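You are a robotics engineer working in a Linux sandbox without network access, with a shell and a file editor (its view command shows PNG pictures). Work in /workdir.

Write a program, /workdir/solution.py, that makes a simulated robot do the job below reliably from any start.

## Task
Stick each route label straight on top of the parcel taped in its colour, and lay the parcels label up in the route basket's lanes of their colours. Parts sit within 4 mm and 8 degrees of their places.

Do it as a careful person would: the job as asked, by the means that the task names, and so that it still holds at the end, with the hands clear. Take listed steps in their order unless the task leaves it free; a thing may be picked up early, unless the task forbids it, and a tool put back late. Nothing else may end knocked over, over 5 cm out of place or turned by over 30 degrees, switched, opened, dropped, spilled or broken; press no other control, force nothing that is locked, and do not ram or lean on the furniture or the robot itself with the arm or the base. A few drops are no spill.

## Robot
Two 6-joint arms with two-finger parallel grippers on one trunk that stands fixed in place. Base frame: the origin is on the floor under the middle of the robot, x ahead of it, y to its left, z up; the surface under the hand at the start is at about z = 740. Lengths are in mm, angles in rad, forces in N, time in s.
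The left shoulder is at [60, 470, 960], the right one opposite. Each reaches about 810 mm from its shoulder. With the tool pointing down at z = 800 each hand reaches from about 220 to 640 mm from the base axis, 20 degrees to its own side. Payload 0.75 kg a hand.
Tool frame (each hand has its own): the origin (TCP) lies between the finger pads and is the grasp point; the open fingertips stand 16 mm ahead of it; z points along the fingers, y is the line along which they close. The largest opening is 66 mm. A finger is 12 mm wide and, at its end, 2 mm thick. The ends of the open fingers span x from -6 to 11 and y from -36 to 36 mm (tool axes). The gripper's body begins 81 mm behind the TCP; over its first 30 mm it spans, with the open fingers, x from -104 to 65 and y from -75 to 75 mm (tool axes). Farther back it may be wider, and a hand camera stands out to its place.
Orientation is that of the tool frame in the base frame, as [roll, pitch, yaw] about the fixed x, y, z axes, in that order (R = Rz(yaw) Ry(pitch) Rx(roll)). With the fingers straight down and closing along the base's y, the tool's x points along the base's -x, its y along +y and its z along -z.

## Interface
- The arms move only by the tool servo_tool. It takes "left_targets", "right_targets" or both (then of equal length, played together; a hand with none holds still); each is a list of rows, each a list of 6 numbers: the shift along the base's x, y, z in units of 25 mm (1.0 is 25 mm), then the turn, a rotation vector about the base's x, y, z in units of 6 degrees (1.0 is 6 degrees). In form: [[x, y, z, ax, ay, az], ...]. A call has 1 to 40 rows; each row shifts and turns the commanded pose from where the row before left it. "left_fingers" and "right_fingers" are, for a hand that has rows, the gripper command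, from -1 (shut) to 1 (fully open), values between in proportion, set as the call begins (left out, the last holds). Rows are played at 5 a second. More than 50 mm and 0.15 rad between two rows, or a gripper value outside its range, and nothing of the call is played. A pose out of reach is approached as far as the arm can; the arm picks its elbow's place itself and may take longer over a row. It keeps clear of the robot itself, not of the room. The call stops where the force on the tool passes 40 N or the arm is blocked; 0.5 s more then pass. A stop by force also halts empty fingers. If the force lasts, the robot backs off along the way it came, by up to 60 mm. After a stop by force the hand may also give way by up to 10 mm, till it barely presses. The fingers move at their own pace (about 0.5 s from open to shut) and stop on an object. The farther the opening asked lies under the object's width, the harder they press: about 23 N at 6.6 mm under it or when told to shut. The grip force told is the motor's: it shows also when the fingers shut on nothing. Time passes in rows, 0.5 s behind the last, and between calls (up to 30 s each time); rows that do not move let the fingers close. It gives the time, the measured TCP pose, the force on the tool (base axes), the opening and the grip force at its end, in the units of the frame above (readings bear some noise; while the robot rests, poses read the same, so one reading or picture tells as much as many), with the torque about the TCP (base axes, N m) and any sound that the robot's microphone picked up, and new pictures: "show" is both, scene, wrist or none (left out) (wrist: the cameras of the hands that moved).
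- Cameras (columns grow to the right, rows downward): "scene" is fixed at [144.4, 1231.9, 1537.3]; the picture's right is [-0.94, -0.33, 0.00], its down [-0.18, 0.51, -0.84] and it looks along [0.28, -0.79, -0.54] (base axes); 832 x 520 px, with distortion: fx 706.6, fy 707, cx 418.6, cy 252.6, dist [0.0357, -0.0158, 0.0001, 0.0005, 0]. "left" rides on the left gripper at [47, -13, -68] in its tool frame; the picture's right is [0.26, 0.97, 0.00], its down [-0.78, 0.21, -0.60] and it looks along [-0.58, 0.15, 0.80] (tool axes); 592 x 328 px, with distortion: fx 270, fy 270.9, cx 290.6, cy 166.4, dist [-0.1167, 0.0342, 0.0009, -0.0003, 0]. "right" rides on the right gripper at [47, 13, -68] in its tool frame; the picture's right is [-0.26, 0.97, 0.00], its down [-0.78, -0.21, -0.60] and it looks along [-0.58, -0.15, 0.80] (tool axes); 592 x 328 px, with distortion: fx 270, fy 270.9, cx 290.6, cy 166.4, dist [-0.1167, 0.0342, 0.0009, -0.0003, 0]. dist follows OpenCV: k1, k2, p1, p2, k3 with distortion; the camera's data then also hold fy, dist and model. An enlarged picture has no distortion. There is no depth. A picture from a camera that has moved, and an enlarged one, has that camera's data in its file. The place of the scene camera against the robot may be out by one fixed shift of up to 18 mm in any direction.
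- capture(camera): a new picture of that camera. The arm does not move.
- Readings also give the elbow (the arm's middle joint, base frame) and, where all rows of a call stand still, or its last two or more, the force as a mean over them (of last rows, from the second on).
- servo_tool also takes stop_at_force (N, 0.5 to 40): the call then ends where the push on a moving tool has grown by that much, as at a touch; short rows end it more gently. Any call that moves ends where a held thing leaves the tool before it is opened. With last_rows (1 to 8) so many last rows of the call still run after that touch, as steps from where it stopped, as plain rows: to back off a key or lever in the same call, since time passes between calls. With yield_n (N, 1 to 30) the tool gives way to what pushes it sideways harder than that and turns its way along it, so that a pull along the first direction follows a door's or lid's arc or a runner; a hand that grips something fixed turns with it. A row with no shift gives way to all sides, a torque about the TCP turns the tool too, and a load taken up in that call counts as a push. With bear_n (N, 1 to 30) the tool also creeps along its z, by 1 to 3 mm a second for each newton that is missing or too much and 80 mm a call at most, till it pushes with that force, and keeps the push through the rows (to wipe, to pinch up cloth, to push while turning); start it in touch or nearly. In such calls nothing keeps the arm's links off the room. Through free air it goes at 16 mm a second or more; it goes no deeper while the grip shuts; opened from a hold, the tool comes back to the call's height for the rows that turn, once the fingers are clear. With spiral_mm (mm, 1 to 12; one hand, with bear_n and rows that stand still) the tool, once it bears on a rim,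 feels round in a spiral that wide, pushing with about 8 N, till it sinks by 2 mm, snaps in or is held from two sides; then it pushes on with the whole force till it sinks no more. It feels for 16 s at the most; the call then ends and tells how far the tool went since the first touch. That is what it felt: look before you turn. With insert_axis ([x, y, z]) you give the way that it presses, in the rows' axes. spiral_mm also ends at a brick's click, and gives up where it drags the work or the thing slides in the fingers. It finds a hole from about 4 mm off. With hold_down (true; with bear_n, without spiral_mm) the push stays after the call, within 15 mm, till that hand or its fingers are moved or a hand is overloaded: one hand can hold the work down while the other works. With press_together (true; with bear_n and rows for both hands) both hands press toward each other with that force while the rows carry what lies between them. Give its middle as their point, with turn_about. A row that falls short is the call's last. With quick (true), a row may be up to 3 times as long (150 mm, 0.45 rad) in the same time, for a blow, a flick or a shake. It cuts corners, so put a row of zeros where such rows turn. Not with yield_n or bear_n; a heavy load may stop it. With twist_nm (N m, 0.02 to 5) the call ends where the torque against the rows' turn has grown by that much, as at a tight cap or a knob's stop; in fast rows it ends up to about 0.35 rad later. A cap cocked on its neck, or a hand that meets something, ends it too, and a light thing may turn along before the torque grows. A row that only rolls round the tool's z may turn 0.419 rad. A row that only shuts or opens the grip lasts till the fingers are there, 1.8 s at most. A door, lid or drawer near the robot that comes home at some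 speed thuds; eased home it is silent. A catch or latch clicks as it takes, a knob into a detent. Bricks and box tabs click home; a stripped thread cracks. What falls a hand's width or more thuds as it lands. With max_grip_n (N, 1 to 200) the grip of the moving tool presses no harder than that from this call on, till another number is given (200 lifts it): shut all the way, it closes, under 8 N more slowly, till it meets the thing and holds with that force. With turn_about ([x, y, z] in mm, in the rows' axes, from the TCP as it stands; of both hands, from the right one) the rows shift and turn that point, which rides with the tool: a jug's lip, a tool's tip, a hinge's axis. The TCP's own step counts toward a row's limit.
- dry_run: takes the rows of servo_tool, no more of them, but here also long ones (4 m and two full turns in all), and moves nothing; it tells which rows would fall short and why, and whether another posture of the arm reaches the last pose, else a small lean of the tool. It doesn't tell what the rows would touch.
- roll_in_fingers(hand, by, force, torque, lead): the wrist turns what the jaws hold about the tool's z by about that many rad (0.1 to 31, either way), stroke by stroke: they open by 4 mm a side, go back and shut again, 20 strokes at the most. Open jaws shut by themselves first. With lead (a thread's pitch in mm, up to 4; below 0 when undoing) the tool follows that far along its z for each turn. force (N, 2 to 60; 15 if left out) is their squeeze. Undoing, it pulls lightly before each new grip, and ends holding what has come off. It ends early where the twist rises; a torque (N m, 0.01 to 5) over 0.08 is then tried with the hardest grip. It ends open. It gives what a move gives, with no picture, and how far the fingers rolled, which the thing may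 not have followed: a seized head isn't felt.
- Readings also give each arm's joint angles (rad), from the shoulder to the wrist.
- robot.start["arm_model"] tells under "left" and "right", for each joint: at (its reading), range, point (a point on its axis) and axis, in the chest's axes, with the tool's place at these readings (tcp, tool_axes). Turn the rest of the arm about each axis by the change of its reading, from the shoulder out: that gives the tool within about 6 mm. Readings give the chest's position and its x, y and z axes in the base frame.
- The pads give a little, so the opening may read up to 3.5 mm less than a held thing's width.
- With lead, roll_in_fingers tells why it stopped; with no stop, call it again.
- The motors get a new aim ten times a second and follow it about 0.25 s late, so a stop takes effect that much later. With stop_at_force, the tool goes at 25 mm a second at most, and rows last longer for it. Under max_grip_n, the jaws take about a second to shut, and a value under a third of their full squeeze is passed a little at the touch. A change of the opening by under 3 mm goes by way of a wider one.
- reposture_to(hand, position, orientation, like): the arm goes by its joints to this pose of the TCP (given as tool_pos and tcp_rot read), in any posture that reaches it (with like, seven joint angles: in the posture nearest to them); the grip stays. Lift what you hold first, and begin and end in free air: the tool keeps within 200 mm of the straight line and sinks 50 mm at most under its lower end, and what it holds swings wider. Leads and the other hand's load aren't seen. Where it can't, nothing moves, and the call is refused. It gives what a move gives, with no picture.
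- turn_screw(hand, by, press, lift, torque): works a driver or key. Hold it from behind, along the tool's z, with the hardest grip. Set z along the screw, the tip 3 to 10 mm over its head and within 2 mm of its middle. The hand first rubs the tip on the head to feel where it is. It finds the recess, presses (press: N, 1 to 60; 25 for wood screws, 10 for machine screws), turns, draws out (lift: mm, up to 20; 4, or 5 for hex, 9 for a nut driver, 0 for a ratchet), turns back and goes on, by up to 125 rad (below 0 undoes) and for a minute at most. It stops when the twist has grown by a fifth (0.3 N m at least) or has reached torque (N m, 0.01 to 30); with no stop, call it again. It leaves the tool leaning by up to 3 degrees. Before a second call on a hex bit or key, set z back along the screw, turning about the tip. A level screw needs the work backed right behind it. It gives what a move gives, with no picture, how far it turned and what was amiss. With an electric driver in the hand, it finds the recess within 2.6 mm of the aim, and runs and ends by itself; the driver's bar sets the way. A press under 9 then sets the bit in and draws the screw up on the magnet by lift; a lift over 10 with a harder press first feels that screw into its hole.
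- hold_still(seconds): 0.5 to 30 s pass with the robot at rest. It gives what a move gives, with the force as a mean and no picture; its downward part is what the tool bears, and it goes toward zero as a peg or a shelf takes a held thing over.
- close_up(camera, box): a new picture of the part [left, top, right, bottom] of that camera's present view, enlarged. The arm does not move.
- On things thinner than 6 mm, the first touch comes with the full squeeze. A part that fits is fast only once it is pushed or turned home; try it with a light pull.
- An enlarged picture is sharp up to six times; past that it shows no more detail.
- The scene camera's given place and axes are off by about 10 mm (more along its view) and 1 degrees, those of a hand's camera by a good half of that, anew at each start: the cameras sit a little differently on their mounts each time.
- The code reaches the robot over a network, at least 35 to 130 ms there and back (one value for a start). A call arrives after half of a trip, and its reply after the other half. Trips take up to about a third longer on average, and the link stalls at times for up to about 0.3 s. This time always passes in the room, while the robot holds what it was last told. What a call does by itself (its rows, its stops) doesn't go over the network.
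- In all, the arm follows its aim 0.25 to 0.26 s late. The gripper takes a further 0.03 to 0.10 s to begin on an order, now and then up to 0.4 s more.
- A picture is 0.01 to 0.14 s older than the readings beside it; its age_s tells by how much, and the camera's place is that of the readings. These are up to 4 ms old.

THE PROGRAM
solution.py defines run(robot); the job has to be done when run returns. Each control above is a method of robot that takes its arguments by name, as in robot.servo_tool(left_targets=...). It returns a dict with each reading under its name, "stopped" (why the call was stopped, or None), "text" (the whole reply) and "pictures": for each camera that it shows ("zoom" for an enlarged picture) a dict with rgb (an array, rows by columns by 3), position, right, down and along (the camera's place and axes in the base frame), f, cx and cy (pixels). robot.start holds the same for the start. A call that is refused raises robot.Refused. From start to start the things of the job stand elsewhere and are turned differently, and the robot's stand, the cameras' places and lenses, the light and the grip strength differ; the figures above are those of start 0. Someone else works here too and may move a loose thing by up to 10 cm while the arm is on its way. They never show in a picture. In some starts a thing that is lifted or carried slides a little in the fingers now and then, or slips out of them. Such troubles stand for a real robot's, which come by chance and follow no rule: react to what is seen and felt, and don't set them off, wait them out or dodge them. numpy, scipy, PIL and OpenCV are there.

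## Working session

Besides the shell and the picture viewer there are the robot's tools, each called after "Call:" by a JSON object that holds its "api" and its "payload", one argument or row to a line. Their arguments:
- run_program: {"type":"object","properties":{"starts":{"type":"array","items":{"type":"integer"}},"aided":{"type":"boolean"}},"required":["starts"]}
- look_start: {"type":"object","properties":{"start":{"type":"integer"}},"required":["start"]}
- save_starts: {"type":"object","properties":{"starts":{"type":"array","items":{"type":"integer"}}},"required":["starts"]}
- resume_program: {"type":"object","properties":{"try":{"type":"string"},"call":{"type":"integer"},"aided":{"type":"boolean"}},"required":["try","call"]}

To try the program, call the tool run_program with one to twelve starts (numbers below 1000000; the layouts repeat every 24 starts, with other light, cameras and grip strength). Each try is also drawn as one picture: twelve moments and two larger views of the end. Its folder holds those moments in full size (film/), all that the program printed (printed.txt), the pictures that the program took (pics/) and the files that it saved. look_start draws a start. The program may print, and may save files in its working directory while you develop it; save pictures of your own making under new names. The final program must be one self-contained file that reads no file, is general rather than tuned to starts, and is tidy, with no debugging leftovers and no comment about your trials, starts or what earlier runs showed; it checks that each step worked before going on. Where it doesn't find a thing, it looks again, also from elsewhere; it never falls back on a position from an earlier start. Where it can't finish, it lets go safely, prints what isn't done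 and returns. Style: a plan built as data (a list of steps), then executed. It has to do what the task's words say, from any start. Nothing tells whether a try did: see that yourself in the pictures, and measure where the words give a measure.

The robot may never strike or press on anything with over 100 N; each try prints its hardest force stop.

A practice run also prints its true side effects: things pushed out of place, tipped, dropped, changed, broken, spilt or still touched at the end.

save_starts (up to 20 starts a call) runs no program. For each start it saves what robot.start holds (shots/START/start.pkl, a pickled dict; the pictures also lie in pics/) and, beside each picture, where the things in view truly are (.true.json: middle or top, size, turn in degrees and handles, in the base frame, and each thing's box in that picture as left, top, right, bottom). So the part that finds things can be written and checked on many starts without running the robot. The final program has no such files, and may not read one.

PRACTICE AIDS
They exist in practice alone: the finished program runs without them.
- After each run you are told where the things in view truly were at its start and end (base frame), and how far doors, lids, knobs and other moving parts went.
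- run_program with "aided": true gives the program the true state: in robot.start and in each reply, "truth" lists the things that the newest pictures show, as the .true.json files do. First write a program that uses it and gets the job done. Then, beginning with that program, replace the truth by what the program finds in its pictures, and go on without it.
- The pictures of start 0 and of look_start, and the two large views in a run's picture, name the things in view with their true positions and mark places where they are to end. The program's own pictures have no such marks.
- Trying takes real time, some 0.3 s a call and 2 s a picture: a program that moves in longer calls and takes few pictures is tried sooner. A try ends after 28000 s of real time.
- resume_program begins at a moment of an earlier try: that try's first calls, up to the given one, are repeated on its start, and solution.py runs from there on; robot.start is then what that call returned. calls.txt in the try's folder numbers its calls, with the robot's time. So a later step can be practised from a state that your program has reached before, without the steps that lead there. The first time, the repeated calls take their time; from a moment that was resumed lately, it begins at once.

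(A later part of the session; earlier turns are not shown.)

View /workdir/tmp/ends.png

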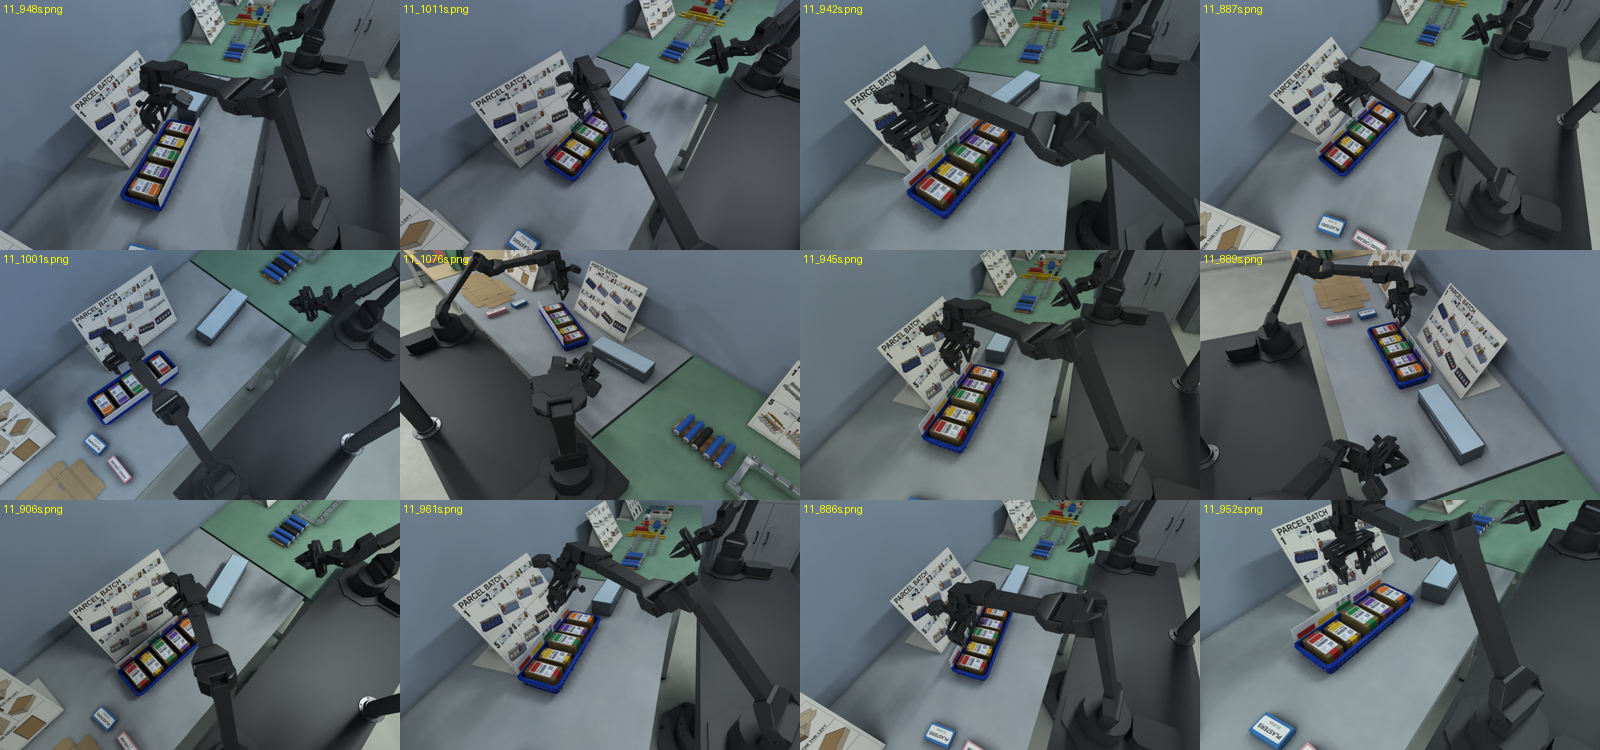

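```bash
cd /workdir && cmp solution.py tmp/solution_066.py && echo same && wc -l solution.py && grep -nE "open\(|pickle|truth|imwrite|\.save\(|start [0-9]|trial|debug" solution.py | head; for s in 181 182 186; do echo "== $s"; ls runs/066_start$s; cat runs/066_start$s/printed.txt | head; ls runs/066_start$s/pics/*.png | xargs -n1 basename | tr '\n' ' '; echo; done; cat dev/m.py
```

```text
same
1918 solution.py
815:            fingers, trial = make_fingers(self.width), copy.copy(view)
816:            fingers.pose, trial.pose = shifted(inverse(mount), (0, 0, depth)), np.eye(4)
817:            search(trial, fingers, 18, [0], step=1.5)
818:            trial.pose, fingers.pose = inverse(fingers.pose), np.eye(4)
819:            trial.pivot, trial.doubt = trial.pose[:3, 3].copy(), np.array([30, 30, 30, 0.6, 0.6, 0.6])
820:            fit(trial, [fingers], reaches=(3, 2, 1.5, 1, 1))
821:            fits.append((fingers.found, fingers.match, trial.pose))
1072:            trial, twins = copy.copy(start), [copy.copy(thing) for thing in things]
1073:            fit(trial, twins, loads, (*reaches, 5, 3.5, 2.5, 2, 2))
1074:            return sum(twin.found for twin in twins if twin.fits), trial, twins
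== 181
calls.txt
film
film.png
pics
printed.txt
solution.py
000_left.png 000_right.png 000_scene.png 001_left.png 002_right.png 003_scene.png 009_zoom.png 012_left.png 013_scene.png 017_left.png 021_left.png 032_left.png 034_left.png 036_left.png 038_left.png 043_left.png 051_right.png 053_right.png 057_right.png 060_right.png 065_right.png 069_left.png 071_left.png 073_left.png 075_left.png 080_left.png 082_left.png 084_left.png 086_left.png 092_left.png 106_left.png 115_left.png 124_left.png 128_left.png 131_left.png 135_left.png 139_left.png 152_scene.png 156_zoom.png 162_left.png 164_left.png 168_left.png 171_left.png 182_left.png 184_left.png 186_left.png 188_left.png 197_left.png 198_scene.png 201_left.png 205_left.png 214_left.png 216_left.png 218_left.png 220_left.png 225_left.png 231_right.png 233_right.png 235_right.png 239_right.png 243_right.png 247_left.png 251_left.png 254_left.png 256_left.png 258_left.png 262_left.png 264_left.png 266_left.png 268_left.png 273_left.png 286_left.png 295_left.png 303_left.png 306_left.png 309_left.png 312_left.png 315_left.png 325_left.png 328_left.png 331_left.png 333_left.png 337_left.png 338_scene.png 341_left.png 344_left.png 352_left.png 355_left.png 357_left.png 360_left.png 364_left.png 369_right.png 371_right.png 374_right.png 378_right.png 382_right.png 385_left.png 387_left.png 389_left.png 391_left.png 395_left.png 397_left.png 399_left.png 401_left.png 406_left.png 419_left.png 427_left.png 434_left.png 440_left.png 443_left.png 446_left.png 450_left.png 462_left.png 465_left.png 468_left.png 470_left.png 476_left.png 477_scene.png 483_left.png 486_left.png 495_left.png 498_left.png 500_left.png 502_left.png 506_left.png 514_right.png 517_right.png 519_right.png 522_right.png 526_right.png 531_left.png 533_left.png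 535_left.png 537_left.png 541_left.png 543_left.png 545_left.png 547_left.png 552_left.png 564_left.png 572_left.png 579_left.png 586_left.png 588_left.png 591_left.png 594_left.png 609_left.png 612_left.png 614_left.png 616_left.png 622_left.png 623_scene.png 631_right.png 634_right.png 647_right.png 650_right.png 652_right.png 654_right.png 659_right.png 666_right.png 668_right.png 672_right.png 676_right.png 679_right.png 681_right.png 685_left.png 687_left.png 689_left.png 691_left.png 695_left.png 697_left.png 699_left.png 701_left.png 707_left.png 720_left.png 727_left.png 735_left.png 738_left.png 742_left.png 745_left.png 749_left.png 757_left.png 760_left.png 762_left.png 764_left.png 770_left.png 772_left.png 781_left.png 786_left.png 791_left.png 796_left.png 
== 182
calls.txt
film
film.png
pics
printed.txt
solution.py
000_left.png 000_right.png 000_scene.png 001_left.png 002_right.png 003_scene.png 006_left.png 009_left.png 010_scene.png 017_left.png 020_left.png 030_left.png 032_left.png 034_left.png 037_left.png 042_left.png 047_right.png 049_right.png 051_right.png 054_right.png 057_right.png 067_right.png 071_left.png 073_left.png 075_left.png 077_left.png 082_left.png 084_left.png 086_left.png 088_left.png 094_left.png 112_left.png 120_left.png 128_left.png 133_left.png 135_left.png 138_left.png 142_left.png 151_left.png 153_left.png 155_left.png 157_left.png 164_left.png 165_scene.png 169_left.png 172_left.png 179_left.png 181_left.png 183_left.png 185_left.png 190_left.png 196_right.png 199_right.png 201_right.png 204_right.png 209_right.png 212_left.png 214_left.png 217_left.png 219_left.png 223_left.png 225_left.png 228_left.png 230_left.png 235_left.png 248_left.png 256_left.png 264_left.png 268_left.png 270_left.png 273_left.png 277_left.png 286_left.png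 288_left.png 290_left.png 292_left.png 296_left.png 297_scene.png 301_left.png 304_left.png 314_left.png 316_left.png 318_left.png 320_left.png 324_left.png 329_right.png 331_right.png 334_right.png 337_right.png 341_right.png 344_left.png 346_left.png 348_left.png 350_left.png 352_left.png 356_left.png 358_left.png 361_left.png 363_left.png 368_left.png 380_left.png 388_left.png 396_left.png 400_left.png 402_left.png 406_left.png 409_left.png 418_left.png 420_left.png 422_left.png 424_left.png 428_left.png 429_scene.png 435_left.png 438_left.png 449_left.png 452_left.png 454_left.png 456_left.png 460_left.png 465_right.png 468_right.png 470_right.png 473_right.png 475_right.png 479_left.png 481_left.png 483_left.png 485_left.png 487_left.png 491_left.png 493_left.png 495_left.png 497_left.png 502_left.png 515_left.png 522_left.png 530_left.png 534_left.png 536_left.png 539_left.png 542_left.png 552_left.png 554_left.png 556_left.png 559_left.png 565_left.png 566_scene.png 573_right.png 576_right.png 585_scene.png 586_scene.png 591_right.png 594_right.png 602_right.png 604_right.png 606_right.png 608_right.png 613_right.png 620_right.png 623_right.png 625_right.png 628_right.png 631_right.png 635_left.png 637_left.png 639_left.png 641_left.png 643_left.png 647_left.png 649_left.png 651_left.png 653_left.png 659_left.png 672_left.png 679_left.png 688_left.png 692_left.png 694_left.png 697_left.png 701_left.png 710_left.png 712_left.png 714_left.png 716_left.png 720_left.png 723_left.png 725_left.png 727_left.png 729_left.png 731_left.png 
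== 186
calls.txt
film
film.png
pics
printed.txt
solution.py
000_left.png 000_right.png 000_scene.png 001_left.png 002_right.png 003_scene.png 009_zoom.png 012_left.png 015_left.png 016_scene.png 020_left.png 023_left.png 034_scene.png 035_scene.png 040_left.png 043_left.png 053_left.png 055_left.png 057_left.png 060_left.png 064_left.png 072_right.png 076_right.png 078_right.png 082_right.png 086_right.png 091_left.png 093_left.png 095_left.png 097_left.png 099_left.png 104_left.png 106_left.png 108_left.png 110_left.png 115_left.png 129_left.png 138_left.png 146_left.png 150_left.png 153_left.png 156_left.png 159_left.png 168_left.png 170_left.png 172_left.png 174_left.png 180_left.png 181_scene.png 184_left.png 188_left.png 197_left.png 199_left.png 201_left.png 203_left.png 208_left.png 213_right.png 215_right.png 217_right.png 221_right.png 225_right.png 228_left.png 230_left.png 232_left.png 234_left.png 239_left.png 241_left.png 243_left.png 245_left.png 250_left.png 263_left.png 271_left.png 279_left.png 282_left.png 284_left.png 287_left.png 290_left.png 299_left.png 301_left.png 303_left.png 305_left.png 310_left.png 311_scene.png 314_left.png 317_left.png 325_left.png 327_left.png 329_left.png 331_left.png 335_left.png 340_right.png 342_right.png 344_right.png 348_right.png 352_right.png 355_left.png 357_left.png 359_left.png 361_left.png 365_left.png 367_left.png 369_left.png 371_left.png 377_left.png 389_left.png 397_left.png 404_left.png 409_left.png 412_left.png 415_left.png 418_left.png 426_left.png 428_left.png 432_left.png 434_left.png 442_left.png 443_scene.png 446_left.png 449_left.png 456_left.png 458_left.png 460_left.png 462_left.png 466_left.png 472_right.png 474_right.png 476_right.png 479_right.png 483_right.png 486_left.png 488_left.png 490_left.png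 492_left.png 496_left.png 498_left.png 500_left.png 502_left.png 508_left.png 520_left.png 528_left.png 536_left.png 542_left.png 544_left.png 547_left.png 551_left.png 561_left.png 564_left.png 566_left.png 568_left.png 573_left.png 574_scene.png 582_right.png 585_right.png 592_right.png 594_right.png 596_right.png 599_right.png 604_right.png 611_right.png 615_right.png 617_right.png 620_right.png 628_right.png 632_left.png 634_left.png 636_left.png 638_left.png 643_left.png 645_left.png 647_left.png 649_left.png 654_left.png 669_left.png 677_left.png 685_left.png 689_left.png 691_left.png 695_left.png 698_left.png 707_left.png 709_left.png 711_left.png 713_left.png 718_left.png 720_left.png 722_left.png 729_left.png 731_left.png 737_left.png 
"montage: m.py out cols scale files..."
import sys
from PIL import Image,ImageDraw
out,cols,w=sys.argv[1],int(sys.argv[2]),int(sys.argv[3]); fs=sys.argv[4:]
ims=[Image.open(f).convert('RGB') for f in fs]
ims=[m.resize((w,int(m.height*w/m.width)),Image.LANCZOS) for m in ims]
h=max(m.height for m in ims); rows=(len(ims)+cols-1)//cols
W=Image.new('RGB',(cols*w,rows*h))
for i,(m,f) in enumerate(zip(ims,fs)):
    ImageDraw.Draw(m).text((3,3),f.split('/')[-1],fill=(255,255,0)); W.paste(m,((i%cols)*w,(i//cols)*h))
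W.save('/workdir/tmp/'+out+'.png')
```

```bash
cd /workdir && P=runs/066_start181/pics; python3 dev/m.py o181 3 592 $P/124_left.png $P/135_left.png $P/139_left.png $P/152_scene.png $P/156_zoom.png $P/162_left.png $P/171_left.png $P/182_left.png $P/197_left.png
P=runs/066_start182/pics; Q=runs/066_start186/pics; python3 dev/m.py o182 3 592 $P/566_scene.png $P/576_right.png $P/585_scene.png $Q/016_scene.png $Q/023_left.png $Q/034_scene.png
sed -n 136,158p runs/066_start181/calls.txt | cut -c1-220; echo; sed -n 573,590p runs/066_start182/calls.txt | cut -c1-220; echo; sed -n 20,38p runs/066_start186/calls.txt | cut -c1-220
```

```text
136 230.1 s servo_tool
137 230.8 s servo_tool
138 231.6 s servo_tool
139 231.7 s capture
140 233.1 s servo_tool
141 233.2 s capture
142 234.0 s servo_tool
143 237.2 s servo_tool
144 237.3 s capture
145 238.6 s servo_tool
146 239.8 s servo_tool
147 239.9 s capture
148 242.2 s servo_tool
149 244.4 s servo_tool
150 245.8 s servo_tool
151 247.2 s servo_tool
152 248.3 s servo_tool
153 249.9 s servo_tool
154 252.9 s servo_tool
155 254.1 s servo_tool
156 255.2 s servo_tool
157 255.3 s capture
158 256.5 s servo_tool

573 799.0 s servo_tool
574 799.1 s capture
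575 800.9 s servo_tool
576 801.6 s servo_tool
577 801.7 s capture
578 802.9 s servo_tool
579 802.9 s capture
580 804.3 s servo_tool
581 806.9 s servo_tool
582 806.9 s capture
583 810.1 s servo_tool
584 810.9 s servo_tool
585 810.9 s capture
586 812.4 s servo_tool
587 816.0 s servo_tool
588 816.8 s servo_tool
589 816.8 s capture
590 818.7 s servo_tool

20 72.4 s servo_tool
21 73.6 s servo_tool
22 74.4 s servo_tool
23 75.4 s servo_tool
24 76.2 s servo_tool
25 77.1 s servo_tool
26 80.0 s reposture_to
27 80.8 s servo_tool
28 80.8 s capture
29 81.2 s capture
30 85.2 s servo_tool
31 89.1 s servo_tool
32 90.0 s servo_tool
33 90.0 s capture
34 91.6 s servo_tool
35 92.8 s servo_tool
36 92.8 s capture
37 95.2 s servo_tool
38 96.6 s servo_tool
```

View /workdir/tmp/o181.png

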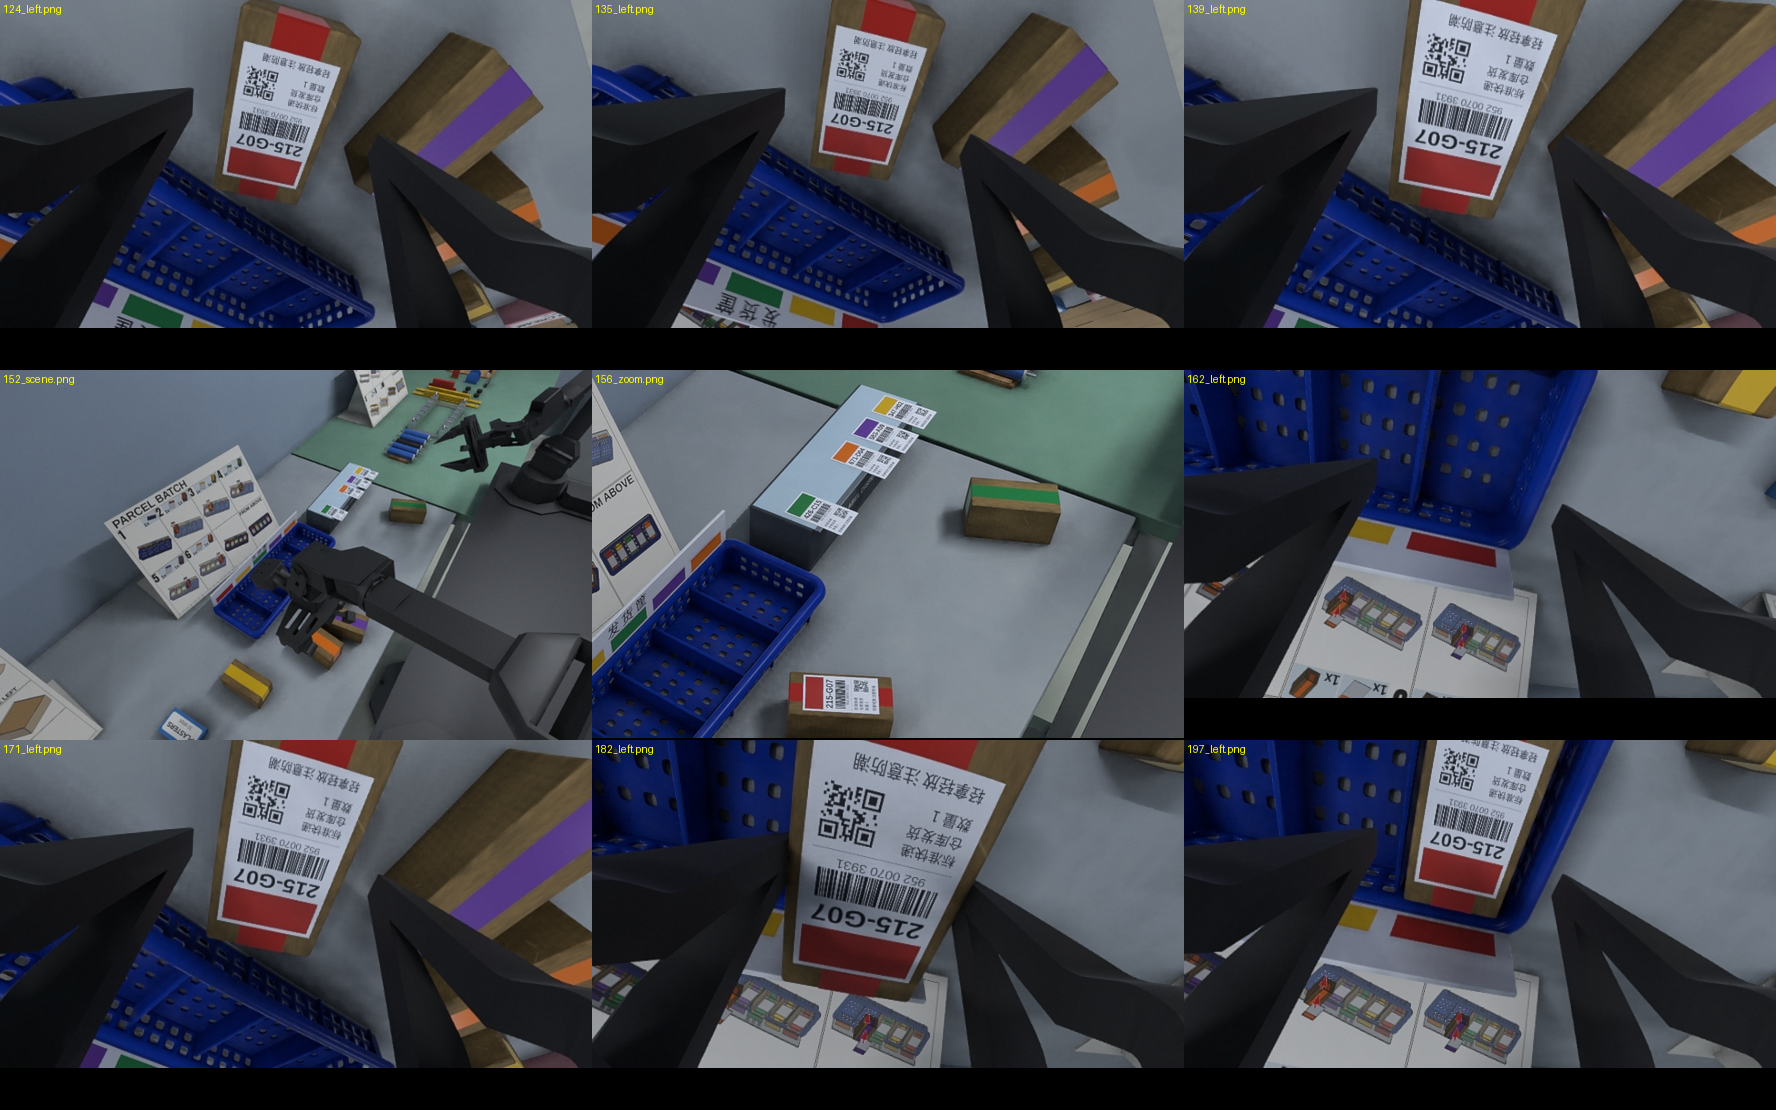

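View /workdir/tmp/o182.png

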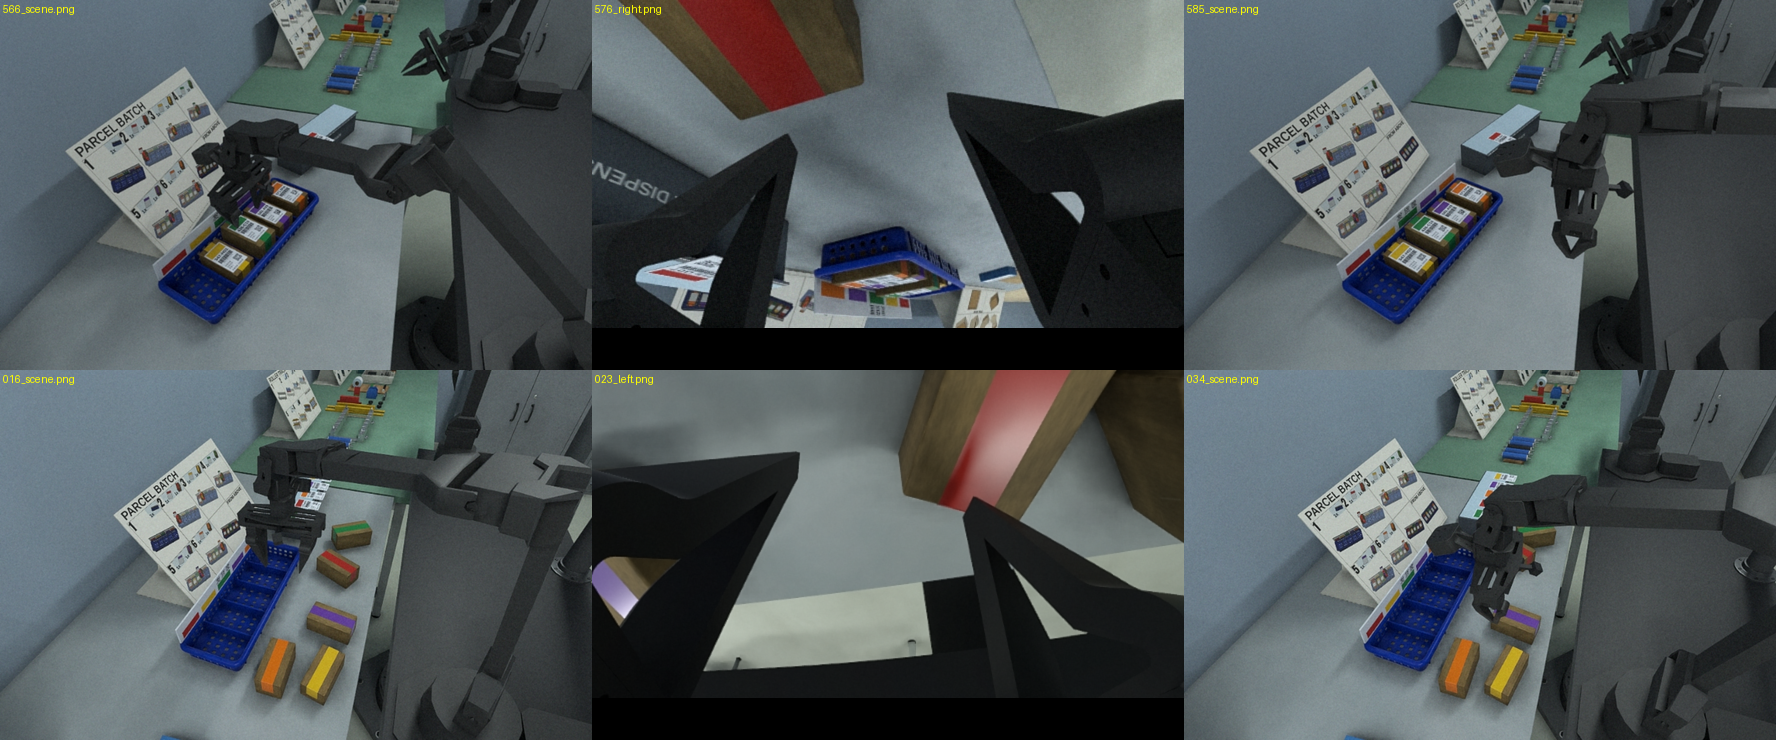

